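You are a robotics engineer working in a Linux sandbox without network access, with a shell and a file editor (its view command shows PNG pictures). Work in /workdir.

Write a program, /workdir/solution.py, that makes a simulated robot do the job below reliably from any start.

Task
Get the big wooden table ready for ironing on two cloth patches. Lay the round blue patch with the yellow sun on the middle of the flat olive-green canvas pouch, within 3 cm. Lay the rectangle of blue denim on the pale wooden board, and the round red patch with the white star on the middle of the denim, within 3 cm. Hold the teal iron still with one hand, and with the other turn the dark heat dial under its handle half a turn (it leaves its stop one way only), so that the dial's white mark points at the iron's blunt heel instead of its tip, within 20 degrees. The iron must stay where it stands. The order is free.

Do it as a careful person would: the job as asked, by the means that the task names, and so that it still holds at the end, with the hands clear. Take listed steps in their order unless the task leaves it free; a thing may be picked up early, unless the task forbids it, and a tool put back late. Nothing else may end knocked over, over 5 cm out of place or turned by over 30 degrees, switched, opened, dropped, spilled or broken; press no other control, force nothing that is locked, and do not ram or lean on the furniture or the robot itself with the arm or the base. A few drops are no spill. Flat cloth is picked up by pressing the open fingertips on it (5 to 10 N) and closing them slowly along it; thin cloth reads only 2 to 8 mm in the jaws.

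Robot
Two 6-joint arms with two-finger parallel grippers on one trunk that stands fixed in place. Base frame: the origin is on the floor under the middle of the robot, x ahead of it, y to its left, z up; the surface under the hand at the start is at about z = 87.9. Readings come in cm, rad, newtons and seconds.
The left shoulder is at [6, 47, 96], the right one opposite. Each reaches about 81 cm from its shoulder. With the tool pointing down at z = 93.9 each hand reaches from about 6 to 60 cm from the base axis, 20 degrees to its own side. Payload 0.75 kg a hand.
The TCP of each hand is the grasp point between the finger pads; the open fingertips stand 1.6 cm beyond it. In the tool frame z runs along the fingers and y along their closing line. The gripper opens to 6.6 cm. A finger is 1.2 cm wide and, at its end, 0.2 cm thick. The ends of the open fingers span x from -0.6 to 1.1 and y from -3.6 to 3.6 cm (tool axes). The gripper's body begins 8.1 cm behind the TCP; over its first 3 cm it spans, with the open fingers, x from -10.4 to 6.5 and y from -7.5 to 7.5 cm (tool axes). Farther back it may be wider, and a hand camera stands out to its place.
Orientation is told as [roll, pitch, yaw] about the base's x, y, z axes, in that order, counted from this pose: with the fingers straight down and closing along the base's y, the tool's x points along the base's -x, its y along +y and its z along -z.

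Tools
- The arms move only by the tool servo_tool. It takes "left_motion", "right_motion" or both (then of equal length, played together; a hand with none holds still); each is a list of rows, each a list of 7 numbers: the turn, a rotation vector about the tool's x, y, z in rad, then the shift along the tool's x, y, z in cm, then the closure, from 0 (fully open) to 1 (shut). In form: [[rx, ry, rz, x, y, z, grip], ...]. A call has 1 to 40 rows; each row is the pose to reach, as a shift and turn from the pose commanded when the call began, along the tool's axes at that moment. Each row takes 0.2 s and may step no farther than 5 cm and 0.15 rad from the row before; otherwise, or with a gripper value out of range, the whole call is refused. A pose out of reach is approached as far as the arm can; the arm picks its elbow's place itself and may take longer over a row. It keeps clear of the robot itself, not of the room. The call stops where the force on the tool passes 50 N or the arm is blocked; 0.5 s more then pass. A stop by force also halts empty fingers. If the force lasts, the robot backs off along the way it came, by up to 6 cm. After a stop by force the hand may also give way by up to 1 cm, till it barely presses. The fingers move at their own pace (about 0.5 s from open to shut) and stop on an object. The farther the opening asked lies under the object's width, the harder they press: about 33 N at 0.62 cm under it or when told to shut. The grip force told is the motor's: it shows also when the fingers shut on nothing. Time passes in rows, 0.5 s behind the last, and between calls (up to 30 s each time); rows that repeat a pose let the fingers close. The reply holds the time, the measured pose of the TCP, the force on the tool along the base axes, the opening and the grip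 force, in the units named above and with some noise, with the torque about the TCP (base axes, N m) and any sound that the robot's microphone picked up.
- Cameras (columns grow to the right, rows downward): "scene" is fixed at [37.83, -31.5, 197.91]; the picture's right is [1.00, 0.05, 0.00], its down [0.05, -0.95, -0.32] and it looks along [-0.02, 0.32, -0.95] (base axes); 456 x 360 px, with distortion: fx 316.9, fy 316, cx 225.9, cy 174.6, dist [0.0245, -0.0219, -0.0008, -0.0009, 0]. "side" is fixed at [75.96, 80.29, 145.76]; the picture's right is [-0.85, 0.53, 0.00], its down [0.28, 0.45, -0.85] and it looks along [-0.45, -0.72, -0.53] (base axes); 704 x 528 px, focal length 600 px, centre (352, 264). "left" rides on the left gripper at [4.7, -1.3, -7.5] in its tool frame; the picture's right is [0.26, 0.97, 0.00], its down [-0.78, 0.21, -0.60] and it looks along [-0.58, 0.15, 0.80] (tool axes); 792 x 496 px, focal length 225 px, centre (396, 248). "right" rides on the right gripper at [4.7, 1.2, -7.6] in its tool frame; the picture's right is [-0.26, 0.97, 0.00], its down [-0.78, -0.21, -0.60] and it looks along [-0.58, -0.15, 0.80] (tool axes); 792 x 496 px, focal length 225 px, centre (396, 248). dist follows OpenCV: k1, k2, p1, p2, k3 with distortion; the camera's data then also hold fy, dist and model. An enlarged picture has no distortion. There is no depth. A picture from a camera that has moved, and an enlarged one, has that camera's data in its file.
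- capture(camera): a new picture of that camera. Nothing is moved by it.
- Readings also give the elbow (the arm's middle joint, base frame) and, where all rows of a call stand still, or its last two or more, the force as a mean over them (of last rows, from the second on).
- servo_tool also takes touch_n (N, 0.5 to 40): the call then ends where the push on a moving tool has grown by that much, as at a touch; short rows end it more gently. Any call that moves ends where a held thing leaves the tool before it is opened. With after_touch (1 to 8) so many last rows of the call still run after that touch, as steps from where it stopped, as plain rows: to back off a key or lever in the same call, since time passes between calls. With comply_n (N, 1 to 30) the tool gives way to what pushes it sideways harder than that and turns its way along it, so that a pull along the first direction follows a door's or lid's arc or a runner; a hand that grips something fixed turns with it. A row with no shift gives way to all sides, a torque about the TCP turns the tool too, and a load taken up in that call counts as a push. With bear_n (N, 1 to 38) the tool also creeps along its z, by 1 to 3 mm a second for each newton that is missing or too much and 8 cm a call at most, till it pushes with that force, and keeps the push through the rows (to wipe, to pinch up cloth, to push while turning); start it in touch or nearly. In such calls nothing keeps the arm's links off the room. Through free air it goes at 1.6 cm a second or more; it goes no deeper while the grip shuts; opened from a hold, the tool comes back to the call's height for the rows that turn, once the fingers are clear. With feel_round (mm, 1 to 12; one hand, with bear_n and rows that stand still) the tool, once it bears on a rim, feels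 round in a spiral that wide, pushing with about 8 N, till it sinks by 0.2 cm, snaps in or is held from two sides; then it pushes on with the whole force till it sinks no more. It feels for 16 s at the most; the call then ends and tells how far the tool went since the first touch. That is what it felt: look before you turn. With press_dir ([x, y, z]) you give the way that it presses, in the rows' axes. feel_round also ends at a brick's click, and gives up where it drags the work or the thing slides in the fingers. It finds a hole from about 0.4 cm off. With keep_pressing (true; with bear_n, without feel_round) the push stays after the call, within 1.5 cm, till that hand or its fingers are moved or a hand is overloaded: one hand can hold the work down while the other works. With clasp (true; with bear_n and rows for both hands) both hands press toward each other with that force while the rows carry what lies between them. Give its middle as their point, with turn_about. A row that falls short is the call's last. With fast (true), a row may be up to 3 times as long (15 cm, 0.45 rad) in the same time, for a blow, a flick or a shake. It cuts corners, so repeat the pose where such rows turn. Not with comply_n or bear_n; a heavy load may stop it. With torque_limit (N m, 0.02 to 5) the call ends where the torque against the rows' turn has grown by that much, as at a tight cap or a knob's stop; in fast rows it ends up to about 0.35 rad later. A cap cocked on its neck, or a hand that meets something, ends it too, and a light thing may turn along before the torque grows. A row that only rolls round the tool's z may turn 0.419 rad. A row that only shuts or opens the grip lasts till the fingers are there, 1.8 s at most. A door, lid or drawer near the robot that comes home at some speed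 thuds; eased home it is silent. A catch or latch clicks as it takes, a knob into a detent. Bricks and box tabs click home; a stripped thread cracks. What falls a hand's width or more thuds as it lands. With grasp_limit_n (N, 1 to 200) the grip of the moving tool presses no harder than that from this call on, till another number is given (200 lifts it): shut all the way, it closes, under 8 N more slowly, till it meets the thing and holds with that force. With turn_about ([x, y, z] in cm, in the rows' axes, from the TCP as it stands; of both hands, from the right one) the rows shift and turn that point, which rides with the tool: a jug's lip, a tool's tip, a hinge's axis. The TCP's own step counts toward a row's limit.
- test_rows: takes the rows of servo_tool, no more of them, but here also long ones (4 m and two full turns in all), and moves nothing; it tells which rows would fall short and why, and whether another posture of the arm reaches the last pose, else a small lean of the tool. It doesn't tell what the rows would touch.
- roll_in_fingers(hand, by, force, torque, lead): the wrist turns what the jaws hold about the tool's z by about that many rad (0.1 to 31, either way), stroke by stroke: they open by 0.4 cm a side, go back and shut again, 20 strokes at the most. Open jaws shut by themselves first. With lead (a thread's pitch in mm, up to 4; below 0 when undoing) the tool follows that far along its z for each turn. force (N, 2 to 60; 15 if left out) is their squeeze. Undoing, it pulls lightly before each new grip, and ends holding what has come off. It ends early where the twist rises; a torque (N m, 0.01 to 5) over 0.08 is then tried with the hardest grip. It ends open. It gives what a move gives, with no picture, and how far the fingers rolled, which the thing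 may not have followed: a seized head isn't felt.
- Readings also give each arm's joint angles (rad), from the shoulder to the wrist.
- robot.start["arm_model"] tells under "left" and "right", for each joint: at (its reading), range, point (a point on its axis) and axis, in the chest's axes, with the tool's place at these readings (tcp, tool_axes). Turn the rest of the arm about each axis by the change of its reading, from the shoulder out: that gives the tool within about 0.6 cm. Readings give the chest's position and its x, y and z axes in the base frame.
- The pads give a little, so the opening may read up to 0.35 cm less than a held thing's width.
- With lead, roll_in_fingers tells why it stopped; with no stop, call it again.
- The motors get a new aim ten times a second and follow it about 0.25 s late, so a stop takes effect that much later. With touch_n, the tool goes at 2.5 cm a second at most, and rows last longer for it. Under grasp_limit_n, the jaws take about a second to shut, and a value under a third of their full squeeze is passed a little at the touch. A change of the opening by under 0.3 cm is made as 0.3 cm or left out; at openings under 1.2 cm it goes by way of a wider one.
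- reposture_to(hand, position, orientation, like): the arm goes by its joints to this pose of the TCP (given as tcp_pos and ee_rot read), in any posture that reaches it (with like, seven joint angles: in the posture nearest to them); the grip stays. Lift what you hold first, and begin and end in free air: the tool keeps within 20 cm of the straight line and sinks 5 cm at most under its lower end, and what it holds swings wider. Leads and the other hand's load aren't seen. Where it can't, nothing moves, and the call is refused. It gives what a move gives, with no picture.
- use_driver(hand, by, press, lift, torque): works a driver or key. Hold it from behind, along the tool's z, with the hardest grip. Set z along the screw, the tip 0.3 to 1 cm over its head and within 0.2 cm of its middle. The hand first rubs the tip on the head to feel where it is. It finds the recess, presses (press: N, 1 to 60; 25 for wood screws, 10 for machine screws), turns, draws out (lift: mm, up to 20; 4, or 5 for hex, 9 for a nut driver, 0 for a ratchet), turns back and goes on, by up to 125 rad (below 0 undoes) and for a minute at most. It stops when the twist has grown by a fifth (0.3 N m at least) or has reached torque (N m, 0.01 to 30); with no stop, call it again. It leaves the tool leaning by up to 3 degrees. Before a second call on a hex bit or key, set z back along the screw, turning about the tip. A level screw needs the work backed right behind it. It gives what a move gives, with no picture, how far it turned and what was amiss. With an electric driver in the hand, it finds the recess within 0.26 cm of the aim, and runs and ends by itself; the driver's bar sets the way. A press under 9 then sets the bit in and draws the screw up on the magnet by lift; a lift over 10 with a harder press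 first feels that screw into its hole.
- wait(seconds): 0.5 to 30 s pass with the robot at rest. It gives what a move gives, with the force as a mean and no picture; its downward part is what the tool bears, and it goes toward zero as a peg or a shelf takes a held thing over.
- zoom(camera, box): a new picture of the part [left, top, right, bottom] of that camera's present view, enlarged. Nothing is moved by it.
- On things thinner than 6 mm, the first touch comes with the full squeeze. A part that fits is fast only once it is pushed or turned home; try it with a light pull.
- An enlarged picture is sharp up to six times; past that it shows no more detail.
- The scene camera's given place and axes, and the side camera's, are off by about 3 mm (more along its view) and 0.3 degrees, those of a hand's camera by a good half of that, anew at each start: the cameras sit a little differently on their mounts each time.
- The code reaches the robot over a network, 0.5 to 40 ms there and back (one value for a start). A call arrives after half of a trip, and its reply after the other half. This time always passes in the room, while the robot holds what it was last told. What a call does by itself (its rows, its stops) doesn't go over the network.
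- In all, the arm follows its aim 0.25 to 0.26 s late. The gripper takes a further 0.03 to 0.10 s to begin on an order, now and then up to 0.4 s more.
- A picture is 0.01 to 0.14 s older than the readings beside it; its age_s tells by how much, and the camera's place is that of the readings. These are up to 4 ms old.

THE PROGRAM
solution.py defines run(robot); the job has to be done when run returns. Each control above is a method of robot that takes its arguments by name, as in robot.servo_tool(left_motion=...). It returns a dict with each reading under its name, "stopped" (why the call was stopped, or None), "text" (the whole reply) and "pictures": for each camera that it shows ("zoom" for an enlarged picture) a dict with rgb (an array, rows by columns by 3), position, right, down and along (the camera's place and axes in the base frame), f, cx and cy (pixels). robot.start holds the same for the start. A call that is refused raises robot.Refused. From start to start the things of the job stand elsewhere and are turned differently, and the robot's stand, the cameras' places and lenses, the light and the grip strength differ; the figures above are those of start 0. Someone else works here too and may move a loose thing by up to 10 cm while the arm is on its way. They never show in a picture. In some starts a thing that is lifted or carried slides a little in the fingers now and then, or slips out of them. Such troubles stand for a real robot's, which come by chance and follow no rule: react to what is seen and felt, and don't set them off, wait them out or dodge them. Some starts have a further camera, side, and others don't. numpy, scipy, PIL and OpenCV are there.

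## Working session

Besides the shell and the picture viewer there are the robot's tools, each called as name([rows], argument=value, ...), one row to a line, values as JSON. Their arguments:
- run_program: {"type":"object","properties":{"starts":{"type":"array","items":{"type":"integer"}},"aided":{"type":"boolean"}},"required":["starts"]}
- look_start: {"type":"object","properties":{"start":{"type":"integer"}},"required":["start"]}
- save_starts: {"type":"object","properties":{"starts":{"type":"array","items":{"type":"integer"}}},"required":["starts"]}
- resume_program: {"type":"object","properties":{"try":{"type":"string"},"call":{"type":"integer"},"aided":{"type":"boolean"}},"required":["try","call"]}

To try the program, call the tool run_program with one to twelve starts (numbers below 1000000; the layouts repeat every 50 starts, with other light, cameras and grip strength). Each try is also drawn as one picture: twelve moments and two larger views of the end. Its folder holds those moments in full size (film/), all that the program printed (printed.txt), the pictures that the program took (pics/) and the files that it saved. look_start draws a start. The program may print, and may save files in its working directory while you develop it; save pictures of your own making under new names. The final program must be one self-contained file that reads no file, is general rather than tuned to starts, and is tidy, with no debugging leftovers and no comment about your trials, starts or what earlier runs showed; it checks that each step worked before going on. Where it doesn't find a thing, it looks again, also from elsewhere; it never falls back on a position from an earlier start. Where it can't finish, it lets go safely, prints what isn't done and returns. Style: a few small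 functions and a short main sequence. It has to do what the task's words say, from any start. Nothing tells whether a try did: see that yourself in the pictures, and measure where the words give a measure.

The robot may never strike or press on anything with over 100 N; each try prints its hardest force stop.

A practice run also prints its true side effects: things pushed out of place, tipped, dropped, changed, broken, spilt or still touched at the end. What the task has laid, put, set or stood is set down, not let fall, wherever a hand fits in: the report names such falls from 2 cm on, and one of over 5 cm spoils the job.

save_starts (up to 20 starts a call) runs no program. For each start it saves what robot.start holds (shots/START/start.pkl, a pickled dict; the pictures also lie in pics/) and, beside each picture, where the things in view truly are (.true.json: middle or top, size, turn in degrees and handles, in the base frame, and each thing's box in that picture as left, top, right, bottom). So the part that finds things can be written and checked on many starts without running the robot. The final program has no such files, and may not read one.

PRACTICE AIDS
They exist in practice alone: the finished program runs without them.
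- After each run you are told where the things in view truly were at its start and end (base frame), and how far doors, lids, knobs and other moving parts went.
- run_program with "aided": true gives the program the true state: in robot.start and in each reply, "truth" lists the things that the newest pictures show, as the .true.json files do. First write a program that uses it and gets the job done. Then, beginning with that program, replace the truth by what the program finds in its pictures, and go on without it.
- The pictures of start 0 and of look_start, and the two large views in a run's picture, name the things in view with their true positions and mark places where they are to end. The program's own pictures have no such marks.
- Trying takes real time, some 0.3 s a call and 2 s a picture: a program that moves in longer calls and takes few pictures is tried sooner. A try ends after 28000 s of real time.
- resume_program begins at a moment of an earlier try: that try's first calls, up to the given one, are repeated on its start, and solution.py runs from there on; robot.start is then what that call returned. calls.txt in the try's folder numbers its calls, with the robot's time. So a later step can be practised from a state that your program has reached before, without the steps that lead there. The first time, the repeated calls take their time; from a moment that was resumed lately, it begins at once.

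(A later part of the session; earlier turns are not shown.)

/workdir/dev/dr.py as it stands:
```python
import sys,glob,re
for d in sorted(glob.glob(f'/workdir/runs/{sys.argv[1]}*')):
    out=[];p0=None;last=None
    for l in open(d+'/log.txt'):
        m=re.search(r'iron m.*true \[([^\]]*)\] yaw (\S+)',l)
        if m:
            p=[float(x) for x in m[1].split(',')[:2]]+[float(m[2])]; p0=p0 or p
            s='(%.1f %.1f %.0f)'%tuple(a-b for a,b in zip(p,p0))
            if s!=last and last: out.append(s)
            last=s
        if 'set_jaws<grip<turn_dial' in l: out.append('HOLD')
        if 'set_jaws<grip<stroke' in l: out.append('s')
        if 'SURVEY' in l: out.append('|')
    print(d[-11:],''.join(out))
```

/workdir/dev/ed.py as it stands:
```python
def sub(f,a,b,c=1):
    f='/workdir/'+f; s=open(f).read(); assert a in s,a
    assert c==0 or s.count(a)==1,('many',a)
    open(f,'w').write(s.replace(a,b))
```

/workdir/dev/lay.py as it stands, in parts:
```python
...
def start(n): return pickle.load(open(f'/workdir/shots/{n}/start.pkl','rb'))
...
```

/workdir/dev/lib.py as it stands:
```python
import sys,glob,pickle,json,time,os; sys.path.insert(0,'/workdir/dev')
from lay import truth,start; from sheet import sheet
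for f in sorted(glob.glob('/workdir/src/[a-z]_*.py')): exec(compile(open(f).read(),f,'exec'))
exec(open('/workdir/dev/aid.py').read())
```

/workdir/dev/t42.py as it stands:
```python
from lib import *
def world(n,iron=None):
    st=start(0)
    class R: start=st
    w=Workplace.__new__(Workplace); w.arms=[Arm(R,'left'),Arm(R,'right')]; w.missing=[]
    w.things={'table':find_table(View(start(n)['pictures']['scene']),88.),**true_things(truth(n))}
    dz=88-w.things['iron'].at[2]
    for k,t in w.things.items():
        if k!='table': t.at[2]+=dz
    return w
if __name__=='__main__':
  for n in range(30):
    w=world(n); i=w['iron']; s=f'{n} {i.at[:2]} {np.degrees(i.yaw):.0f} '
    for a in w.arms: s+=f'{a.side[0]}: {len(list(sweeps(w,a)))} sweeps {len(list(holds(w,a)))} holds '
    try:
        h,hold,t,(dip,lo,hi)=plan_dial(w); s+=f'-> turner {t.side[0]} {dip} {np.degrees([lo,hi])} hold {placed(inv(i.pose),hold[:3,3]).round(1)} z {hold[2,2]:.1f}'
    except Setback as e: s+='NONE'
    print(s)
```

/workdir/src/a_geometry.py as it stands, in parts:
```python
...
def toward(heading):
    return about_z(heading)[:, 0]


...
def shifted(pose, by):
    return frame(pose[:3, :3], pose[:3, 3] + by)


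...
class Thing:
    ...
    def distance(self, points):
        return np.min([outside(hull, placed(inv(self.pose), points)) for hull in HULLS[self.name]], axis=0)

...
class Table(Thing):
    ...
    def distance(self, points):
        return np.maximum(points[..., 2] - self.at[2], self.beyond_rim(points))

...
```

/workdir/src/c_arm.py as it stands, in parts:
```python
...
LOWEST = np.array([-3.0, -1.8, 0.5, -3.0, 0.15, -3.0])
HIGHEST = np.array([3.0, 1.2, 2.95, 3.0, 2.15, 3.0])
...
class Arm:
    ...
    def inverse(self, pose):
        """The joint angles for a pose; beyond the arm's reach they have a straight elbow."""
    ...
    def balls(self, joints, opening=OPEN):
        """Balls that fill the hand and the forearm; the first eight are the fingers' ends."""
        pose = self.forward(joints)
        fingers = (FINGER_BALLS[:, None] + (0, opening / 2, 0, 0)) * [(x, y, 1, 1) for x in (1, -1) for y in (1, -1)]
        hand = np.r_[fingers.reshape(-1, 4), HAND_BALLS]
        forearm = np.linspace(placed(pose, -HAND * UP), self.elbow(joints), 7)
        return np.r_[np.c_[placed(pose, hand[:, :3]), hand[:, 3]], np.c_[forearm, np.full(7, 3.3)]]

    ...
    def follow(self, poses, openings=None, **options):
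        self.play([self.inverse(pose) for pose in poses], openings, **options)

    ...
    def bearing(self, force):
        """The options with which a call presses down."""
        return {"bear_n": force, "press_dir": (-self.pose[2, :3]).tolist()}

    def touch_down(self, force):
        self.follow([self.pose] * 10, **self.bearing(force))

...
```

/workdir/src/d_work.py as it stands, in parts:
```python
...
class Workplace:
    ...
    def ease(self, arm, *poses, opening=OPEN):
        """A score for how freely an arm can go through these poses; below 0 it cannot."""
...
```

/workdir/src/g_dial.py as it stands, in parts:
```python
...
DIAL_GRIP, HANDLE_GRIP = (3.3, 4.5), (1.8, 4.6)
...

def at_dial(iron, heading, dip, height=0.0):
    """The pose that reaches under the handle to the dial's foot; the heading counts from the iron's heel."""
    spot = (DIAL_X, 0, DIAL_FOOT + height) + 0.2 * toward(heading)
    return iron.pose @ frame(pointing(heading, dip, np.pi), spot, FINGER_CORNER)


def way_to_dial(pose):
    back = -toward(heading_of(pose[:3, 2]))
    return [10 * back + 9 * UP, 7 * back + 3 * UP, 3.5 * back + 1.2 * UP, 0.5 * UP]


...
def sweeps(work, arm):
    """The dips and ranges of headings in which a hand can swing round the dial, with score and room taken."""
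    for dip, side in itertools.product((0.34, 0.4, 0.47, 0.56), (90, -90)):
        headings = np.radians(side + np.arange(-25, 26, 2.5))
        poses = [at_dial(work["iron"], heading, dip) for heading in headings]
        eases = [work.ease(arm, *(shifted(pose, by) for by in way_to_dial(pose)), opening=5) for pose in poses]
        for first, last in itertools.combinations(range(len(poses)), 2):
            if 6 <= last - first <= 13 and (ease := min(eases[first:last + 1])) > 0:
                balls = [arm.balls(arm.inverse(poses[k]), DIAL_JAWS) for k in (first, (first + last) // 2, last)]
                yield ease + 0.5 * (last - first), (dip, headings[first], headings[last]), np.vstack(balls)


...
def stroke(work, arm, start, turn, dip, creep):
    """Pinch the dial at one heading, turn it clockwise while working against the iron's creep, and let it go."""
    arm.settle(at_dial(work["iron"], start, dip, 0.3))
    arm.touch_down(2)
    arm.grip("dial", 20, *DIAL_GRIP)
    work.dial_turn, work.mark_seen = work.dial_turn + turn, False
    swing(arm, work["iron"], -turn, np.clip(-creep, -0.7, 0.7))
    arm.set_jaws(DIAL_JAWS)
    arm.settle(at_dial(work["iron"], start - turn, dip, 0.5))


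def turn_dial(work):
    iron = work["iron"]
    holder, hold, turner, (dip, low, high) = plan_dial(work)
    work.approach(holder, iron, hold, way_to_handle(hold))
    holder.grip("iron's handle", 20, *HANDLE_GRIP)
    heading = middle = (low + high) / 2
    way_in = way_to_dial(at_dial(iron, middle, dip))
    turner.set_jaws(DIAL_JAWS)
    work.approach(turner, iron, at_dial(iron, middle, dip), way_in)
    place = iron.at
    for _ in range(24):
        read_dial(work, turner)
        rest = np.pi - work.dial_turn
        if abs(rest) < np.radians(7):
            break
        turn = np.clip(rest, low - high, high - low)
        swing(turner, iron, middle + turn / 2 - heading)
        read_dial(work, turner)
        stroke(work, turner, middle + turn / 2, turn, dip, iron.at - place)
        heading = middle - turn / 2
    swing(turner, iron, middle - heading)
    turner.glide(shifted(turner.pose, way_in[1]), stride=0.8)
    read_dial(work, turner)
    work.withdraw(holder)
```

```bash
cd /workdir/dev && cat > t43.py <<'EOF'
from t42 import *
w=world(19); i=w['iron']
H=np.arange(40,141,5)
print('heading   ',*[f'{h:5d}' for h in H])
class Free(Arm):
    def forward(s,j): return s.p
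a=Free(w.arms[0].robot,'left')
for dip in (0.22,0.28,0.34,.4,.47,.56):
    r=[]
    for h in H:
        p=at_dial(i,np.radians(h),dip); c=[]
        for by in way_to_dial(p):
            a.p=shifted(p,by); b=a.balls(np.zeros(6),5)[8:-7]; c.append(min((t.distance(b[:,:3])-b[:,3]).min() for t in (i,w['table'])))
        r.append(min(c))
    print(f'dip {dip:.2f}  ',*[f'{x:5.1f}' for x in r])
for a in w.arms:
  for side in (1,-1):
    for h in range(50,131,20):
        p=at_dial(i,np.radians(side*h),.34); print(a.side,side*h,a.inverse(p),a.inverse(shifted(p,way_to_dial(p)[0])))
print(LOWEST,HIGHEST); print([j['range'] for j in start(0)['arm_model']['left']['joints']] if 'joints' in start(0)['arm_model']['left'] else start(0)['arm_model']['left'])
EOF
OMP_NUM_THREADS=1 python3 t43.py
```

```text
heading       40    45    50    55    60    65    70    75    80    85    90    95   100   105   110   115   120   125   130   135   140
dip 0.22    -1.9  -1.4  -1.5  -1.2  -0.7  -0.5  -0.5  -0.5  -0.5  -0.5  -0.5  -0.5  -0.5  -0.5  -0.5  -0.5  -0.5  -0.5  -0.5  -1.0  -1.8
dip 0.28    -1.9  -1.4  -1.6  -1.3  -0.9  -0.3   0.2   0.4   0.4   0.4   0.4   0.4   0.4   0.4   0.4   0.4   0.2  -0.1  -0.7  -1.1  -1.9
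dip 0.34    -1.9  -1.3  -1.6  -1.5  -1.0  -0.5  -0.0   0.3   0.6   0.8   0.8   0.7   0.7   0.7   0.5   0.1  -0.2  -0.4  -0.9  -1.3  -1.8
dip 0.40    -1.9  -1.2  -1.5  -1.5  -1.2  -0.7  -0.2   0.1   0.4   0.6   0.8   0.9   0.8   0.6   0.2  -0.2  -0.5  -0.7  -1.3  -1.6  -1.7
dip 0.47    -1.9  -1.3  -1.3  -1.6  -1.4  -1.0  -0.5  -0.1   0.1   0.3   0.6   0.7   0.5   0.2  -0.2  -0.5  -0.8  -1.0  -1.6  -1.6  -1.8
dip 0.56    -2.0  -1.4  -1.1  -1.6  -1.8  -1.4  -0.9  -0.5  -0.2   0.0   0.2   0.4   0.1  -0.2  -0.6  -1.0  -1.2  -1.2  -1.4  -1.4  -1.9
left 50 [-1.16  0.62  1.43  1.36  1.22  1.17] [-1.37  0.46  1.38  1.25  1.46  1.33]
left 70 [-1.17  0.87  0.95  1.21  1.6   1.29] [-1.34  0.98  0.43  1.26  1.9   1.62]
left 90 [-1.14  1.26  0.2   1.25  2.02  1.54] [-1.27  1.14  0.2   1.32  2.19  1.63]
left 110 [-1.08  1.27  0.2   1.21  2.29  1.41] [-1.18  1.16  0.2   1.3   2.42  1.51]
left 130 [-1.01  1.27  0.2   1.11  2.54  1.24] [-1.07  1.18  0.2   1.22  2.64  1.36]
left -50 [-0.5   0.49  1.66 -1.53  0.97 -1.09] [-0.29  0.24  1.72 -1.35  1.19 -1.27]
left -70 [-0.46  0.69  1.3  -1.3   1.34 -1.21] [-0.26  0.58  1.17 -1.22  1.59 -1.37]
left -90 [-0.47  0.99  0.73 -1.2   1.74 -1.36] [-0.31  1.11  0.2  -1.31  2.02 -1.71]
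left -110 [-0.51  1.26  0.2  -1.24  2.11 -1.5 ] [-0.39  1.15  0.2  -1.32  2.26 -1.59]
left -130 [-0.58  1.27  0.2  -1.19  2.38 -1.36] [-0.49  1.17  0.2  -1.28  2.49 -1.47]
right 50 [ 1.2   0.74  1.19 -1.4   0.95 -1.36] [ 1.37  0.48  1.34 -1.31  1.14 -1.44]
right 70 [ 1.1   0.58  1.49 -1.74  0.55 -1.16] [ 1.24  0.21  1.76 -1.53  0.67 -1.35]
right 90 [ 0.96  0.52  1.61 -2.77  0.23 -0.33] [ 0.98  0.09  1.93 -2.37  0.15 -0.73]
right 110 [0.81 0.55 1.55 1.95 0.42 1.02] [0.7  0.15 1.85 1.65 0.49 1.29]
right 130 [0.7  0.68 1.32 1.49 0.81 1.3 ] [0.53 0.38 1.51 1.37 0.98 1.41]
right -50 [ 1.08  1.29  0.2  -1.05  2.6  -1.15] [ 1.13  1.2   0.2  -1.15  2.69 -1.27]
right -70 [ 1.    1.29  0.2  -0.69  2.81 -0.73] [ 1.02  1.2   0.2  -0.83  2.89 -0.88]
right -90 [0.92 1.29 0.2  0.17 2.88 0.18] [0.91 1.21 0.2  0.23 2.97 0.24]
right -110 [0.84 1.29 0.2  0.85 2.74 0.92] [0.81 1.2  0.2  0.99 2.82 1.06]
right -130 [0.76 1.28 0.2  1.11 2.52 1.24] [0.7  1.19 0.2  1.2  2.61 1.34]
[-3.   -1.8   0.5  -3.    0.15 -3.  ] [3.   1.2  2.95 3.   2.15 3.  ]
{'at': [0.86394, 0.1665, 0.0, 0.92031, 0.00017, 2.06647, 0.86568], 'range': [[-3.05433, 3.05433], [-1.81514, 1.22173], [0.0, 0.0], [0.03491, 3.10669], [-3.05433, 3.05433], [-1.8326, 2.19911], [-3.05433, 3.05433]], 'point': [[6.0, 47.0, -4.8], [6.0, 47.0, 0.0], [6.0, 47.0, 0.0], [13.04, 38.75, 28.6], [24.54, 25.29, 37.9], [30.29, 18.56, 42.56], [30.21, 18.65, 32.08]], 'axis': [[0.0, 0.0, -1.0], [0.7604, 0.6494, 0.0], [0.0, 0.0, 0.0], [0.7604, 0.6494, 0.0], [-0.5748, 0.6731, -0.4653], [0.7605, 0.6494, -0.0001], [0.0077, -0.0088, 0.9999]], 'slides': [False, False, False, False, False, False, False], 'tcp': [30.14, 18.74, 22.58], 'tool_axes': [[-1.0, -0.0025, 0.0068], [-0.0024, 1.0, 0.0088], [-0.0069, 0.0088, -0.9999]]}
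```

```bash
cd /workdir/dev && cat > t44.py <<'EOF'
from t42 import *
from multiprocessing import Pool
w=world(19); i=w['iron']; w.things={k:w.things[k] for k in('table','iron')}
def longest(dips,span=27.5):
    b=0
    for arm,dip,side in itertools.product(w.arms,dips,(90,-90)):
        run=0
        for h in np.radians(side+np.arange(-span,span+1,2.5)):
            p=at_dial(i,h,dip); run=run+1 if w.ease(arm,*(shifted(p,by) for by in way_to_dial(p)),opening=5)>0 else 0; b=max(b,run)
    return b-1
def row(xy):
    out=''
    for yaw in range(-180,180,5):
        i.at[:2]=xy; i.yaw=np.radians(yaw); k=longest(DIPS); out+='#' if k<0 else '.' if k>=6 else str(k)
    return f'{xy} {out}'
DIPS=(.3,.34,.4,.47,.56)
print(' '*9+''.join(f'{y:<6d}' for y in range(-180,180,30)))
for r in Pool(2).map(row,[(x,y) for x in (35,40,45,50,55,60) for y in (-2,'5 ',12,19)] and [(x,y) for x in (35,40,45,50,55,60) for y in (-2,5,12,19)]): print(r.replace(', 5)',',  5)'))
EOF
OMP_NUM_THREADS=1 timeout 570 python3 t44.py
```

```text
         -180  -150  -120  -90   -60   -30   0     30    60    90    120   150   
(35, -2) ........................................................................
(35,  5) ........................................................................
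(35, 12) ........................................................................
(35, 19) ........................................................................
(40, -2) ........................................................................
(40,  5) ........................................................................
(40, 12) ........................................................................
(40, 19) ........................................................................
(45, -2) ........................................................................
(45,  5) ........................................................................
(45, 12) ........................................................................
(45, 19) ........................................................................
(50, -2) ........................................................................
(50,  5) ........................................................................
(50, 12) ........................................................................
(50, 19) .............................44.........................................
(55, -2) ........................................................................
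(55,  5) ........................................................................
(55, 12) ........................................................................
(55, 19) ............................42024.......................................
(60, -2) ....................................54..................................
(60,  5) ..................................44....................................
(60, 12) .........................420####024............................531135...
(60, 19) ...........................420##024...............................435...
```

```bash
cd /workdir/dev && sed -i 's/^DIPS=.*/DIPS=(.34,.4,.47,.56)/' t44.py && OMP_NUM_THREADS=1 timeout 570 python3 t44.py
```

```text
         -180  -150  -120  -90   -60   -30   0     30    60    90    120   150   
(35, -2) ........................................................................
(35,  5) ........................................................................
(35, 12) ........................................................................
(35, 19) ........................................................................
(40, -2) ........................................................................
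(40,  5) ........................................................................
(40, 12) ........................................................................
(40, 19) ........................................................................
(45, -2) ........................................................................
(45,  5) ........................................................................
(45, 12) ............................5...........................................
(45, 19) ........................................................................
(50, -2) ........................................................................
(50,  5) ...........................5.....................................5......
(50, 12) ............................5...........................................
(50, 19) ............................5335........................................
(55, -2) ........5.....................................5.........................
(55,  5) ..........................5.....................................5.......
(55, 12) ...........................5....55...............................5......
(55, 19) ...........................531#135................................4.....
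(60, -2) ........55...............5..........435.......55...............5........
(60,  5) ..........................5......5335...........................5.......
(60, 12) ........................531######135...........................420024...
(60, 19) ..........................531####135.............................4224...
```

```bash
cd /workdir && python3 dev/dr.py 070; dev/lk 070_start224 75 110 | cut -c1-140; grep -h "MARK" runs/070_*/log.txt | awk '{d=$3-$7; if($3=="None"||d>5||d<-5) print}'
```

```text
70_start210 |HOLD(0.0 -0.1 -1)(0.0 0.0 -1)s(0.4 -0.1 -6)s(0.6 -0.2 -8)(0.8 -0.4 -8)s(1.2 -0.6 -12)s(1.2 -0.6 -13)(1.3 -0.6 -13)s(1.0 -0.4 -12)(1.3 -0.7 -13)s(1.1 -0.5 -13)(1.3 -0.6 -13)s(1.1 -0.4 -13)(1.2 -0.5 -13)s(1.0 -0.4 -13)s(0.6 -0.2 -12)|
70_start224 |HOLD(0.2 -0.1 2)s(0.4 0.0 -1)s(0.5 0.1 -4)s(0.7 0.0 -5)s(0.8 0.0 -9)(1.1 -0.2 -9)s(1.4 -0.3 -14)(1.5 -0.4 -15)s(1.5 -0.3 -16)s(1.5 -0.4 -17)s(1.6 -0.4 -17)|
70_start229 |HOLDss(0.0 0.0 -1)ss(-0.1 0.1 0)s(-0.2 0.1 0)ss|
70_start252 |HOLD(-0.1 0.1 -1)s(-0.2 0.1 -1)s(-0.1 0.1 -1)s(-0.2 0.1 -1)(-0.1 0.1 -1)sss(-0.1 0.0 -1)(0.0 0.0 -1)|
70_start257 |HOLDssssss(-0.1 0.1 0)ss(0.0 0.0 0)|
70_start260 |HOLD(0.1 0.0 0)s(0.2 -0.1 0)s(0.2 -0.1 -1)s(0.2 -0.2 -1)s(0.3 -0.2 -1)s(0.2 -0.2 -1)|
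70_start263 |HOLD(0.1 0.0 1)s(0.4 -0.2 0)s(-0.1 0.0 1)s(0.1 -0.1 1)s(0.0 -0.2 1)s(0.0 -0.1 2)s(-0.1 -0.1 2)s(-0.2 -0.1 2)|
70_start268 |HOLD(-0.1 0.0 0)ss(-0.2 0.1 0)s(-0.1 0.0 0)(-0.1 0.1 0)s(0.0 0.0 0)s(0.1 0.0 0)s|
70_start274 |HOLD(0.0 0.0 1)s(0.0 -0.1 1)s(0.2 -0.2 0)s(0.2 -0.3 0)s(0.3 -0.3 0)s(0.2 -0.3 0)s(0.2 -0.4 0)(0.3 -0.4 0)s(0.2 -0.3 0)|
70_start311 |HOLD(0.0 0.1 -1)s(-0.1 0.0 -1)s(0.0 -0.1 -1)s(0.0 -0.2 -1)s(0.1 -0.2 -2)s(0.1 -0.3 -2)(0.1 -0.2 -2)s(0.0 -0.2 -2)|
70_start319 ||||||||
70_start324 |HOLDs(0.2 -0.1 -1)s(0.1 0.0 -1)s(0.2 0.0 -3)s(0.1 0.2 -5)s(0.3 0.1 -6)s(0.3 0.0 -6)s(0.2 0.2 -6)s|
76 146.7 l swing 12 [-1.9 0.8 0.8 0.2] [58.37,5.58,97.54] F [-12.5,17.2,1.6] gap 5.28 0.0 
 err [ 0.1 -0.1 0.6] [ 0 -5 -4 7 0 0]
 look 27 [-0.1 -0. -0. ] [-0.3 0.1 -0.3] iron m0.79 s0.64 at [58.7 5.8] 85 d0.1 true [59.4,4.8,95.1] yaw 85.0 tilt 0 
 MARK 28 70 exp 68 true 69.7
79 149.2 l glide<settle 2 [-1.3 -0.4 0.7 0.2] [58.63,5.69,96.66] F [0.0,-2.5,5.1] gap 5.3 0.1 
 err [-0. 0. 0.1] [-1 1 -5 -5 6 6]
80 151.7 l touch_down<stroke 10 [0. 0. 0. 0.2] [58.74,5.59,96.04] F [-1.6,-0.2,7.4] gap 5.3 0.0 
81 153.1 l set_jaws<grip 1 [-0. -0. -0. 1.] [58.83,5.7,96.05] F [-8.3,10.7,5.6] gap 3.98 19.9 
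82 156.2 l swing<stroke 13 [ 2.4 0.2 -1.2 1. ] [58.97,6.1,95.95] F [16.0,-14.6,-3.6] gap 3.98 19.5 heard=click
 err [ 0.4 0.5 -0. ] [ 8 2 -2 -11 4 14]
83 157.1 l set_jaws<stroke 1 [-0. -0. 0. 0.2] [58.7,5.81,95.93] F [12.0,-10.2,-4.9] gap 5.3 0.2 
84 158.0 l glide<settle 2 [ 1.2 -0.1 -0.3 0.2] [58.45,5.72,95.94] F [6.0,-5.7,-9.0] gap 5.28 0.2 
 err [-0.3 -0.3 -0.9] [ -5 12 2 10 -1 -26]
85 158.9 l glide<settle 2 [ 1.2 -0.4 -0.2 0.2] [58.69,5.91,96.89] F [0.9,-2.0,-8.5] gap 5.28 0.1 
 err [-0. -0.2 0.1] [ -1 0 -7 -39 -8 38]
 look 29 [ 0.1 -0. 0.1] [ 0.3 -0.4 0.4] iron m0.82 s0.44 at [58.8 5.9] 81 d0.1 true [59.5,4.8,95.1] yaw 81.0 tilt 0 
 MARK 30 88 exp 95 true 89.4
88 163.3 l swing 12 [-2.2 0.5 0.9 0.2] [58.72,5.43,97.51] F [-14.1,18.2,2.0] gap 5.28 0.0 
 err [-0. -0.1 0.6] [-1 -7 4 17 0 -7]
 look 31 [-0. -0. -0.1] [-0.5 -0. -0.5] iron m0.76 s0.64 at [59.1 5.5] 81 d0.4 true [59.8,4.6,95.1] yaw 81.0 tilt 0 
 MARK 32 90 exp 88 true 89.6
91 165.9 l glide<settle 3 [ 1.3 -0.3 -0.1 0.2] [59.09,5.47,96.47] F [14.0,-19.4,-6.3] gap 5.28 0.0 
 err [ 0. 0.1 -0.2] [-1 7 -6 -4 13 0]
92 166.9 l glide<settle 2 [ 0.2 0.1 -0.1 0.2] [59.06,5.42,96.52] F [13.6,-18.6,-6.4] gap 5.28 0.0 
 err [-0. -0. -0.2] [ 1 -1 7 3 -9 -2]
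93 169.6 l touch_down<stroke 11 [-2.6 -0.1 0.8 0.2] [59.23,5.32,96.02] F [-2.6,1.3,6.8] gap 5.28 0.1 
94 170.7 l set_jaws<grip 1 [-0. -0. -0. 1.] [59.4,5.48,96.05] F [-2.7,3.3,7.2] gap 4.03 20.3 
95 175.0 l swing<stroke 16 [ 2.4 -0. -1.3 1. ] [59.32,6.11,95.92] F [16.3,-11.0,-4.9] gap 4.0 19.7 
 err [0.5 0.4 0. ] [ 8 3 -5 0 1 7]
96 175.9 l set_jaws<stroke 1 [ 0. -0. -0. 0.2] [59.09,5.82,95.92] F [15.0,-9.5,-5.4] gap 5.3 0.4 
97 176.8 l glide<settle 2 [ 1.6 -0. -0. 0.2] [59.16,5.69,96.12] F [0.8,-1.2,-9.7] gap 5.3 0.1 
 err [-0.1 -0.1 -0.6] [ -2 8 -1 -11 -1 3]
98 177.8 l glide<settle 2 [ 0.4 -0.2 -0.2 0.2] [59.12,5.59,96.69] F [7.5,-7.3,-6.7] gap 5.3 0.0 
 err [-0.1 -0.2 -0. ] [ -1 1 -1 19 -3 -17]
99 178.7 l glide<settle 2 [-0.2 -0.4 -0.1 0.2] [59.19,5.79,96.85] F [14.8,-11.8,-7.3] gap 5.3 0.0 
 err [-0.1 -0.1 0.1] [ -1 -3 -1 -25 -3 17]
 look 33 [0.1 0.1 0. ] [ 0.3 -0.3 0.6] iron m0.78 s0.48 at [59.3 5.6] 76 d0.3 true [60.1,4.5,95.1] yaw 76.0 tilt 0 
 MARK 34 110 exp 115 true 111.0
102 183.4 l swing 15 [-1.7 0.8 1. 0.2] [59.13,5.22,97.4] F [-13.7,18.2,1.3] gap 5.28 0.0 
 err [0. 0.1 0.2] [ 0 -3 2 8 3 -3]
 look 35 [-0. -0.1 0.1] [-0.7 -0.3 -0.7] iron m0.71 s0.66 at [59.6 5.4] 76 d0.3 true [60.2,4.4,95.1] yaw 75.0 tilt 0 
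 MARK 36 110 exp 110 true 111.0
105 185.9 l glide<settle 3 [ 1.4 -0.4 -0. 0.2] [59.62,5.35,96.16] F [13.9,-17.7,-6.2] gap 5.3 0.1 
 err [-0. -0. -0.4] [-2 6 0 3 5 -5]
106 186.8 l glide<settle 2 [ 0.3 -0. -0.1 0.2] [59.65,5.42,96.35] F [9.4,-11.6,-7.3] gap 5.3 0.1 
 err [ 0. 0.1 -0.1] [ 0 0 2 2 0 -2]
107 189.5 l touch_down<stroke 11 [-2.6 -0.1 0.8 0.2] [59.8,5.28,95.99] F [-3.9,5.1,6.7] gap 5.3 0.2 
108 190.6 l set_jaws<grip 1 [ 0. -0. -0. 1.] [59.85,5.37,96.01] F [0.3,-1.7,7.0] gap 4.03 19.8 
109 195.7 l swing<stroke 23 [ 2.4 -0.1 -1.4 1. ] [59.63,5.89,95.91] F [19.0,-13.3,-3.8] gap 4.03 18.9 
 err [0.3 0.2 0. ] [ 4 1 -4 -15 -2 24]
110 196.7 l set_jaws<stroke 1 [ 0. 0. -0. 0.2] [59.46,5.77,95.92] F [16.7,-10.7,-4.8] gap 5.33 0.3 
   MARK 24 50 exp 54 true 55.4
   MARK 36 142 exp 148 true 148.7
```

```bash
cd /workdir && python3 - <<'EOF'
import sys; sys.path.insert(0,'dev')
from ed import sub
sub('src/g_dial.py','def at_dial(iron, heading, dip, height=0.0):','def at_dial(iron, heading, dip, height=0.0, depth=-0.25):')
sub('src/g_dial.py','+ 0.2 * toward(heading)','+ depth * toward(heading)')
sub('src/g_dial.py','at_dial(work["iron"], start, dip, 0.3))','at_dial(work["iron"], start, dip, 0.25, 0.25))')
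sub('src/g_dial.py','if 6 <= last - first','if 3 <= last - first')
sub('src/g_dial.py','''20, *HANDLE_GRIP)
''','''20, *HANDLE_GRIP)
    holder.touch_down(10, keep_pressing=True)
''')
sub('src/c_arm.py','''    def touch_down(self, force):
        self.follow([self.pose] * 10, **self.bearing(force))''','''    def touch_down(self, force, **options):
        self.follow([self.pose] * 10, **self.bearing(force), **options)''')
EOF
dev/mk m19
```

```text
1365 solution.py
```

run_program(starts=[210,224,319,324,301,303], aided=true)

```text
start 210: the program ran to its end; ended at 270 s after 151 calls; force stops 0; side effects: none; picture: runs/071_start210/film.png
truly, at the start (base frame, cm): iron-on patch middle [40.7, 34.1, 88.9], turned -121.0 degrees; stiff canvas pouch middle [57.4, 33.7, 89.7], turned -105.0 degrees; stiffened denim cuff middle [34.4, -28.1, 88.9], turned 176.0 degrees; sanded sign board middle [50.4, -27.2, 89.7], turned -96.0 degrees; sew-on patch middle [37.8, -15.0, 88.9], turned 7.0 degrees; iron middle [41.1, 4.1, 96.3], turned 82.0 degrees; iron heat dial middle [41.4, 5.6, 96.6], turned to 0.0 degrees (shut 0.0, open 270.0); yarn core middle [61.9, -50.7, 91.2], turned -96.0 degrees; yarn core middle [62.6, -44.7, 91.2], turned -96.0 degrees; thread cone middle [63.1, -57.8, 94.5], turned -147.0 degrees; yarn core middle [63.3, -38.7, 91.2], turned -96.0 degrees
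truly, at the end (base frame, cm): iron-on patch middle [40.7, 34.1, 88.9], turned -121.0 degrees; stiff canvas pouch middle [57.4, 33.7, 89.7], turned -105.0 degrees; stiffened denim cuff middle [34.4, -28.1, 88.9], turned 176.0 degrees; sanded sign board middle [50.4, -27.2, 89.7], turned -96.0 degrees; sew-on patch middle [37.8, -15.0, 88.9], turned 7.0 degrees; iron middle [41.6, 4.3, 96.3], turned 72.0 degrees; iron heat dial middle [42.1, 5.7, 96.6], turned to 180.3 degrees (shut 0.0, open 270.0)
truly, parts that move: iron heat dial turns from 0 (shut) to 270 (open) degrees: 0 at the start, 0 to 180.6 on the way, 180.3 at the end
The table is ready for ironing.

start 224: the program ran to its end; ended at 281 s after 154 calls; force stops 0; side effects: none; picture: runs/071_start224/film.png
truly, at the start (base frame, cm): iron-on patch middle [37.6, 26.3, 87.7], turned 64.0 degrees; stiff canvas pouch middle [57.3, 35.6, 88.5], turned -74.0 degrees; stiffened denim cuff middle [40.3, -38.6, 87.7], turned -121.0 degrees; sanded sign board middle [61.4, -25.7, 88.5], turned -88.0 degrees; sew-on patch middle [44.5, -15.4, 87.7], turned -171.0 degrees; iron middle [58.7, 4.8, 95.1], turned 90.0 degrees; iron heat dial middle [58.7, 6.3, 95.4], turned to 0.0 degrees (shut 0.0, open 270.0)
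truly, at the end (base frame, cm): iron-on patch middle [37.6, 26.3, 87.7], turned 64.0 degrees; stiff canvas pouch middle [57.3, 35.6, 88.5], turned -74.0 degrees; stiffened denim cuff middle [40.3, -38.6, 87.7], turned -121.0 degrees; sanded sign board middle [61.4, -25.7, 88.5], turned -88.0 degrees; sew-on patch middle [44.5, -15.4, 87.7], turned -171.0 degrees; iron middle [60.0, 5.1, 95.1], turned 78.0 degrees; iron heat dial middle [60.4, 6.6, 95.4], turned to 179.7 degrees (shut 0.0, open 270.0)
truly, parts that move: iron heat dial turns from 0 (shut) to 270 (open) degrees: 0 at the start, 0 to 181 on the way, 179.7 at the end; yarn winder crank turns from 0 (shut) to 360 (open) degrees: 0 at the start, 0 to 0 on the way, 0 at the end
The table is ready for ironing.

start 319: the program ran to its end; ended at 1272 s after 906 calls; force stops 0; side effects: none; picture: runs/071_start319/film.png
truly, at the start (base frame, cm): iron-on patch middle [38.9, 47.8, 87.7], turned -143.0 degrees; stiff canvas pouch middle [47.4, 35.2, 88.6], turned -174.0 degrees; stiffened denim cuff middle [36.7, -26.7, 87.7], turned -16.0 degrees; sanded sign board middle [51.1, -21.7, 88.6], turned -91.0 degrees; sew-on patch middle [34.1, -12.3, 87.7], turned 93.0 degrees; iron middle [43.8, 6.5, 95.1], turned -40.0 degrees; iron heat dial middle [44.9, 5.6, 95.5], turned to 0.0 degrees (shut 0.0, open 270.0); yarn core middle [64.9, -43.9, 90.1], turned -91.0 degrees; thread cone middle [66.8, -50.9, 93.3], turned -141.0 degrees; thread cone middle [66.4, 14.1, 93.3], turned 113.0 degrees; yarn core middle [65.0, -37.9, 90.1], turned -91.0 degrees
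truly, at the end (base frame, cm): iron-on patch middle [38.9, 47.8, 87.7], turned -143.0 degrees; stiff canvas pouch middle [47.4, 35.2, 88.6], turned -174.0 degrees; stiffened denim cuff middle [36.7, -26.7, 87.7], turned -16.0 degrees; sanded sign board middle [51.1, -21.7, 88.6], turned -91.0 degrees; sew-on patch middle [34.1, -12.3, 87.7], turned 93.0 degrees; iron middle [44.7, 7.2, 95.1], turned -48.0 degrees; iron heat dial middle [45.7, 6.1, 95.5], turned to 179.7 degrees (shut 0.0, open 270.0)
truly, parts that move: iron heat dial turns from 0 (shut) to 270 (open) degrees: 0 at the start, 0 to 185.4 on the way, 179.7 at the end; bobbin winder power switch turns from 0 (shut) to 90 (open) degrees: 0 at the start, 0 to 0 on the way, 0 at the end; yarn winder crank turns from 0 (shut) to 360 (open) degrees: 0 at the start, 0 to 0 on the way, 0 at the end; yarn winder spindle turns from 0 (shut) to 360 (open) degrees: 0 at the start, 0 to 0 on the way, 0 at the end
The table is ready for ironing.

start 324: the program ran to its end; ended at 254 s after 138 calls; force stops 0; side effects: none; picture: runs/071_start324/film.png
truly, at the start (base frame, cm): iron-on patch middle [37.6, 26.3, 87.7], turned 64.0 degrees; stiff canvas pouch middle [57.3, 35.6, 88.5], turned -74.0 degrees; stiffened denim cuff middle [40.3, -38.6, 87.7], turned -121.0 degrees; sanded sign board middle [61.4, -25.7, 88.5], turned -88.0 degrees; sew-on patch middle [44.5, -15.4, 87.7], turned -171.0 degrees; iron middle [58.7, 4.8, 95.1], turned 90.0 degrees; iron heat dial middle [58.7, 6.3, 95.4], turned to 0.0 degrees (shut 0.0, open 270.0)
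truly, at the end (base frame, cm): iron-on patch middle [37.6, 26.3, 87.7], turned 64.0 degrees; stiff canvas pouch middle [57.3, 35.6, 88.5], turned -74.0 degrees; stiffened denim cuff middle [40.3, -38.6, 87.7], turned -121.0 degrees; sanded sign board middle [61.4, -25.7, 88.5], turned -88.0 degrees; sew-on patch middle [44.5, -15.4, 87.7], turned -171.0 degrees; iron middle [59.1, 5.0, 95.1], turned 89.0 degrees; iron heat dial middle [59.1, 6.5, 95.4], turned to 179.9 degrees (shut 0.0, open 270.0)
truly, parts that move: iron heat dial turns from 0 (shut) to 270 (open) degrees: 0 at the start, 0 to 179.9 on the way, 179.9 at the end; yarn winder crank turns from 0 (shut) to 360 (open) degrees: 0 at the start, 0 to 0 on the way, 0 at the end
The table is ready for ironing.

start 301: the program ran to its end; ended at 259 s after 139 calls; force stops 0; side effects: none; picture: runs/071_start301/film.png
truly, at the start (base frame, cm): iron-on patch middle [38.5, 37.0, 88.7], turned 4.0 degrees; stiff canvas pouch middle [55.0, 40.5, 89.5], turned 42.0 degrees; stiffened denim cuff middle [32.6, -41.9, 88.7], turned 114.0 degrees; sanded sign board middle [50.7, -30.7, 89.5], turned 81.0 degrees; sew-on patch middle [34.9, -8.7, 88.7], turned -23.0 degrees; iron middle [48.3, 6.0, 96.1], turned -15.0 degrees; iron heat dial middle [49.7, 5.7, 96.4], turned to 0.0 degrees (shut 0.0, open 270.0); yarn core middle [66.9, -47.0, 91.0], turned -93.0 degrees; yarn core middle [66.5, -53.0, 91.0], turned -93.0 degrees
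truly, at the end (base frame, cm): iron-on patch middle [38.5, 37.0, 88.7], turned 4.0 degrees; stiff canvas pouch middle [55.0, 40.5, 89.5], turned 42.0 degrees; stiffened denim cuff middle [32.6, -41.9, 88.7], turned 114.0 degrees; sanded sign board middle [50.7, -30.7, 89.5], turned 81.0 degrees; sew-on patch middle [34.9, -8.7, 88.7], turned -23.0 degrees; iron middle [48.6, 5.8, 96.1], turned -17.0 degrees; iron heat dial middle [50.0, 5.4, 96.4], turned to 179.8 degrees (shut 0.0, open 270.0)
truly, parts that move: iron heat dial turns from 0 (shut) to 270 (open) degrees: 0 at the start, 0 to 181.7 on the way, 179.8 at the end; foil press ram slides from 0 (shut) to 61 (open) mm: -0 at the start, -0 to -0 on the way, -0 at the end; bobbin winder start button slides from 0 (shut) to 4 (open) mm: -0 at the start, -0 to -0 on the way, -0 at the end; bobbin winder power switch turns from 0 (shut) to 90 (open) degrees: 0 at the start, 0 to 0 on the way, 0 at the end; yarn winder crank turns from 0 (shut) to 360 (open) degrees: 0 at the start, 0 to 0 on the way, 0 at the end; yarn winder spindle turns from 0 (shut) to 360 (open) degrees: 0 at the start, 0 to 0 on the way, 0 at the end
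The table is ready for ironing.

start 303: the program ran to its end; ended at 343 s after 213 calls; force stops 0; side effects: none; picture: runs/071_start303/film.png
truly, at the start (base frame, cm): iron-on patch middle [46.1, 27.6, 87.2], turned -58.0 degrees; stiff canvas pouch middle [59.3, 35.0, 88.1], turned -91.0 degrees; stiffened denim cuff middle [42.2, -32.6, 87.2], turned -89.0 degrees; sanded sign board middle [56.9, -31.6, 88.1], turned -96.0 degrees; sew-on patch middle [44.7, -18.6, 87.2], turned -105.0 degrees; iron middle [53.6, 2.8, 94.6], turned -145.0 degrees; iron heat dial middle [52.4, 2.0, 95.0], turned to 0.0 degrees (shut 0.0, open 270.0)
truly, at the end (base frame, cm): iron-on patch middle [46.1, 27.6, 87.2], turned -58.0 degrees; stiff canvas pouch middle [59.3, 35.0, 88.1], turned -91.0 degrees; stiffened denim cuff middle [42.2, -32.6, 87.2], turned -89.0 degrees; sanded sign board middle [56.9, -31.6, 88.1], turned -96.0 degrees; sew-on patch middle [44.7, -18.6, 87.2], turned -105.0 degrees; iron middle [53.9, 3.1, 94.6], turned -148.0 degrees; iron heat dial middle [52.7, 2.3, 95.0], turned to 179.9 degrees (shut 0.0, open 270.0)
truly, parts that move: iron heat dial turns from 0 (shut) to 270 (open) degrees: 0 at the start, 0 to 179.9 on the way, 179.9 at the end
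The table is ready for ironing.
```

```bash
cd /workdir && python3 dev/dr.py 071 | cut -c1-400; grep MARK runs/071_start319/log.txt | awk '{printf "%s ",$7}'; echo; dev/lk 071_start319 24 30 | cut -c1-140;  dev/lk 071_start319 100 120 | cut -c1-140; dev/lk 071_start210 25 27; dev/lk 071_start224 24 29
```

```text
71_start210 |HOLD(0.0 0.0 -1)s(0.4 0.0 -4)s(0.7 0.0 -7)s(0.9 0.0 -10)s(0.8 0.0 -10)s(0.7 0.1 -10)s(0.6 0.2 -10)s(0.5 0.2 -10)|
71_start224 |HOLD(0.5 0.3 2)s(0.7 0.3 -1)s(0.9 0.3 -4)(1.0 0.3 -4)s(1.2 0.2 -6)s(1.0 0.5 -9)(1.1 0.5 -8)s(1.2 0.5 -11)s(1.3 0.4 -12)s(1.3 0.3 -12)|
71_start301 |HOLD(0.1 -0.2 -1)s(0.2 -0.2 -1)s(0.2 -0.3 -1)sss(0.2 -0.2 -1)s(0.3 -0.2 -2)|
71_start303 |HOLD(0.2 0.3 -2)s(0.3 0.3 -2)s(0.2 0.3 -2)s(0.3 0.4 -2)s(0.3 0.3 -2)sss(0.3 0.3 -3)sssss|
71_start319 |HOLD(0.6 0.3 1)s(0.5 0.4 1)sss(0.5 0.5 1)s(0.4 0.5 1)ss(0.3 0.6 1)ssss(0.2 0.6 1)s(0.4 0.5 1)ssssss(0.3 0.6 1)s(0.2 0.6 1)s(0.4 0.5 1)s(0.3 0.6 1)s(0.4 0.5 1)ss(0.4 0.6 1)(0.2 0.2 -2)|HOLD(0.5 0.4 -1)s(0.6 0.4 -1)sss(0.5 0.5 -1)sssss(0.4 0.5 -1)s(0.5 0.5 -1)s(0.6 0.4 -1)ss(0.5 0.4 -1)s(0.4 0.5 -1)sss(0.3 0.5 -1)sssssss(0.1 0.2 -4)|HOLD(0.1 0.1 -4)s(0.1 0.0 -4)s(0.2 0.0 -5)ss(0.4 0.2 -
71_start324 |HOLD(0.2 0.2 1)s(0.0 0.4 1)s(0.1 0.4 0)s(0.2 0.3 0)s(0.3 0.2 -1)s(0.5 0.2 -1)s(0.4 0.2 -1)|
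0.0 0.0 0.0 0.0 0.0 0.0 0.0 0.0 0.0 0.0 0.0 0.0 0.0 0.0 0.0 -0.0 0.0 0.0 0.0 0.0 0.0 0.0 0.0 0.0 0.0 0.0 0.0 0.0 0.0 0.0 -0.0 0.0 0.0 0.0 0.0 0.0 0.0 0.0 0.0 0.0 0.0 0.0 0.0 0.0 0.0 0.0 0.0 0.0 0.0 0.0 0.0 0.0 0.0 0.0 -0.0 0.0 0.0 0.0 0.0 0.0 -0.0 0.0 0.0 0.0 -0.0 -0.0 -0.0 0.0 0.0 0.0 0.0 0.0 0.0 0.0 -0.0 0.0 0.0 0.0 0.0 0.0 -0.0 0.0 0.0 0.0 0.0 0.0 0.0 0.0 0.0 -0.0 0.0 -0.0 0.0 -0.0 0.0 0.0 -0.0 0.0 0.0 0.0 12.1 12.0 24.3 24.3 36.4 36.4 47.6 47.6 59.8 59.8 90.4 90.3 107.2 107.2 126.3 126.3 150.5 150.5 162.5 162.5 179.5 179.7 
24 51.4 r glide<settle 2 [ 0.6 0.9 -1.1 0. ] [51.25,-0.19,99.79] F [0.5,1.5,-8.3] gap 6.6 0.0 
 err [ 0.1 -0.1 0.3] [-1 -3 -3 -3 4 7]
25 53.3 r set_jaws<grip 1 [ 0. 0. -0. 1.] [51.24,-0.22,100.09] F [16.0,12.3,-0.3] gap 3.09 17.9 
26 56.1 r touch_down 11 [-1.3 -1.4 1.9 1. ] [51.56,0.12,99.98] F [8.3,5.3,14.9] gap 3.07 17.5 
27 57.0 l set_jaws 1 [0. 0. 0. 0.2] [21.72,64.31,115.54] F [4.7,7.6,8.4] gap 5.3 0.0 
28 66.0 l travel<approach 40 [ -1.1 -38.6 6. 0.2] [50.44,38.55,110.39] F [-19.7,-1.4,-7.9] gap 5.3 0.1 
29 71.9 l travel<approach 27 [ 9.1 -7.7 19.8 0.2] [50.84,16.08,104.54] F [-17.6,5.1,-1.2] gap 5.3 0.1 
 err [ 0.3 -0.2 -1.1] [ -5 24 -19 20 -1 -9]
 look 10 [0.5 0. 0.3] [ 1.3 0.1 -1. ] iron m0.78 s0.68 at [44.7 7.1] 322 d0.5 true [44.4,6.8,95.1] yaw -39.0 tilt 0 |tab 0.8 0.2
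100 158.5 l glide<settle 2 [ 2.5 0. -1.6 0.2] [46.17,7.34,96.67] F [7.9,-4.9,-6.4] gap 5.32 0.0 
 err [-0.1 -0. -0.2] [-1 3 -2 6 3 5]
101 159.4 l glide<settle 2 [ 0.1 -0.1 -0.1 0.2] [46.28,7.27,96.96] F [16.6,-7.7,-4.5] gap 5.32 0.1 
 err [ 0.1 -0. -0.1] [ 0 2 -2 -2 0 4]
 look 33 [-0. -0. 0.1] [0.1 0. 0. ] iron m0.83 s0.60 at [45. 7.3] 322 d0.1 true [44.2,7.0,95.1] yaw -39.0 tilt 0 
 MARK 34 0 exp 7 true 0.0
104 162.7 l swing 6 [-0.3 0.3 0. 0.2] [46.19,7.52,96.92] F [20.9,-9.3,-4.1] gap 5.32 0.1 
 err [-0. 0. 0.] [ 0 0 -6 8 3 -10]
 look 35 [-0. 0. -0.] [-0.2 0.1 0. ] iron m0.80 s0.66 at [44.9 7.2] 322 d0.1 true [44.2,7.0,95.1] yaw -39.0 tilt 0 
 MARK 36 -2 exp 0 true 0.0
107 165.1 l glide<settle 2 [-0. 0.2 0.7 0.2] [45.86,7.22,96.65] F [22.5,-9.1,-3.9] gap 5.32 0.1 
 err [-0. 0.1 0. ] [ 1 -6 11 -2 -4 10]
108 167.6 l touch_down<stroke 10 [-2. 0. 0.7 0.2] [45.84,7.08,96.35] F [5.5,-0.7,7.1] gap 5.36 0.6 
109 168.9 l set_jaws<grip 1 [ 0. -0. -0. 1.] [45.97,7.01,96.38] F [-5.1,1.4,5.0] gap 4.04 18.8 
110 170.7 l swing<stroke 6 [ 0.4 -0.3 0. 1. ] [46.02,6.9,96.39] F [-21.1,9.5,3.1] gap 4.04 18.3 
 err [-0.1 0.1 0.1] [ 0 -6 4 7 0 3]
111 172.5 l set_jaws<stroke 1 [-0. 0. 0. 0.2] [46.03,6.91,96.4] F [-2.4,0.9,0.1] gap 5.34 0.1 
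112 173.4 l glide<settle 2 [ 0.7 0. -1. 0.2] [46.09,7.39,96.96] F [-21.8,8.5,0.4] gap 5.34 0.0 
 err [-0.1 0. 0. ] [-1 0 -6 8 6 0]
 look 37 [ 0. -0. 0.] [ 0.1 -0.1 -0. ] iron m0.85 s0.60 at [44.9 7.3] 322 d0.1 true [44.2,7.0,95.1] yaw -39.0 tilt 0 
 MARK 38 -2 exp 5 true 0.0
115 176.7 l swing 6 [ 1.3 0.3 -0.4 0.2] [46.03,7.59,96.64] F [21.9,-10.8,-4.3] gap 5.34 0.0 
 err [ 0.1 0.1 -0.3] [ 1 7 -5 1 2 0]
 look 39 [ 0. 0. -0.] [ 0. 0. -0.] iron m0.78 s0.60 at [44.9 7.2] 322 d0.1 true [44.2,7.0,95.1] yaw -39.0 tilt 0 
 MARK 40 0 exp -2 true 0.0
118 179.1 l glide<settle 2 [0.2 0.1 0.6 0.2] [45.82,7.21,96.65] F [21.7,-9.1,-3.7] gap 5.34 0.1 
 err [-0.1 0. 0. ] [ 0 -4 6 0 -2 2]
119 181.6 l touch_down<stroke 10 [-2. 0. 0.7 0.2] [45.82,7.14,96.37] F [2.2,0.6,6.4] gap 5.36 0.2 
120 182.9 l set_jaws<grip 1 [ 0. 0. -0. 1.] [45.95,7.08,96.38] F [0.4,-0.4,5.6] gap 4.04 18.7 
25 62.0 r glide<settle 2 [ 1.2 -0.8 -0.8 0. ] [42.02,-5.22,100.5] F [22.8,12.7,-0.3] gap 6.59 0.1 
 err [ 0. -0. -0.4] [ 0 7 -1 -1 4 1]
 look 12 [-0.1 0.1 0.3] [-0.1 -0.4 -0. ] iron m0.66 s0.72 at [41.4 4.1] 81 d0.1 true [41.1,4.1,96.3] yaw 82.0 tilt 0 |tab 0.7 0.3
27 64.7 r glide<settle 6 [-1.8 0.3 5.5 0. ] [40.31,-2.02,98.45] F [2.5,0.4,5.5] gap 6.59 0.0 
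 err [0.1 0. 0.1] [ 0 0 -6 -3 0 0]
25 65.3 r glide<settle 6 [-0.2 -0.3 4.5 0. ] [59.69,-2.7,98.93] F [-18.9,-12.3,-0.9] gap 6.6 0.0 
 err [ 0. 0. -0.1] [ 2 0 0 -9 -5 2]
26 66.8 r set_jaws<grip 1 [ 0. -0. -0. 1.] [59.7,-2.53,98.88] F [3.4,1.1,3.6] gap 3.48 19.6 
27 69.4 r touch_down 10 [-0. -0. 0. 1.] [59.93,-2.37,98.81] F [4.6,0.3,12.2] gap 3.48 20.0 
28 70.5 l set_jaws 1 [-0. -0. -0. 0.2] [21.81,64.31,115.36] F [5.6,8.7,9.8] gap 5.3 0.1 
29 79.5 l travel<approach 40 [ -8.9 -29. 6.7 0.2] [48.84,50.72,110.36] F [-12.2,3.2,-5.1] gap 5.3 0.0 
```

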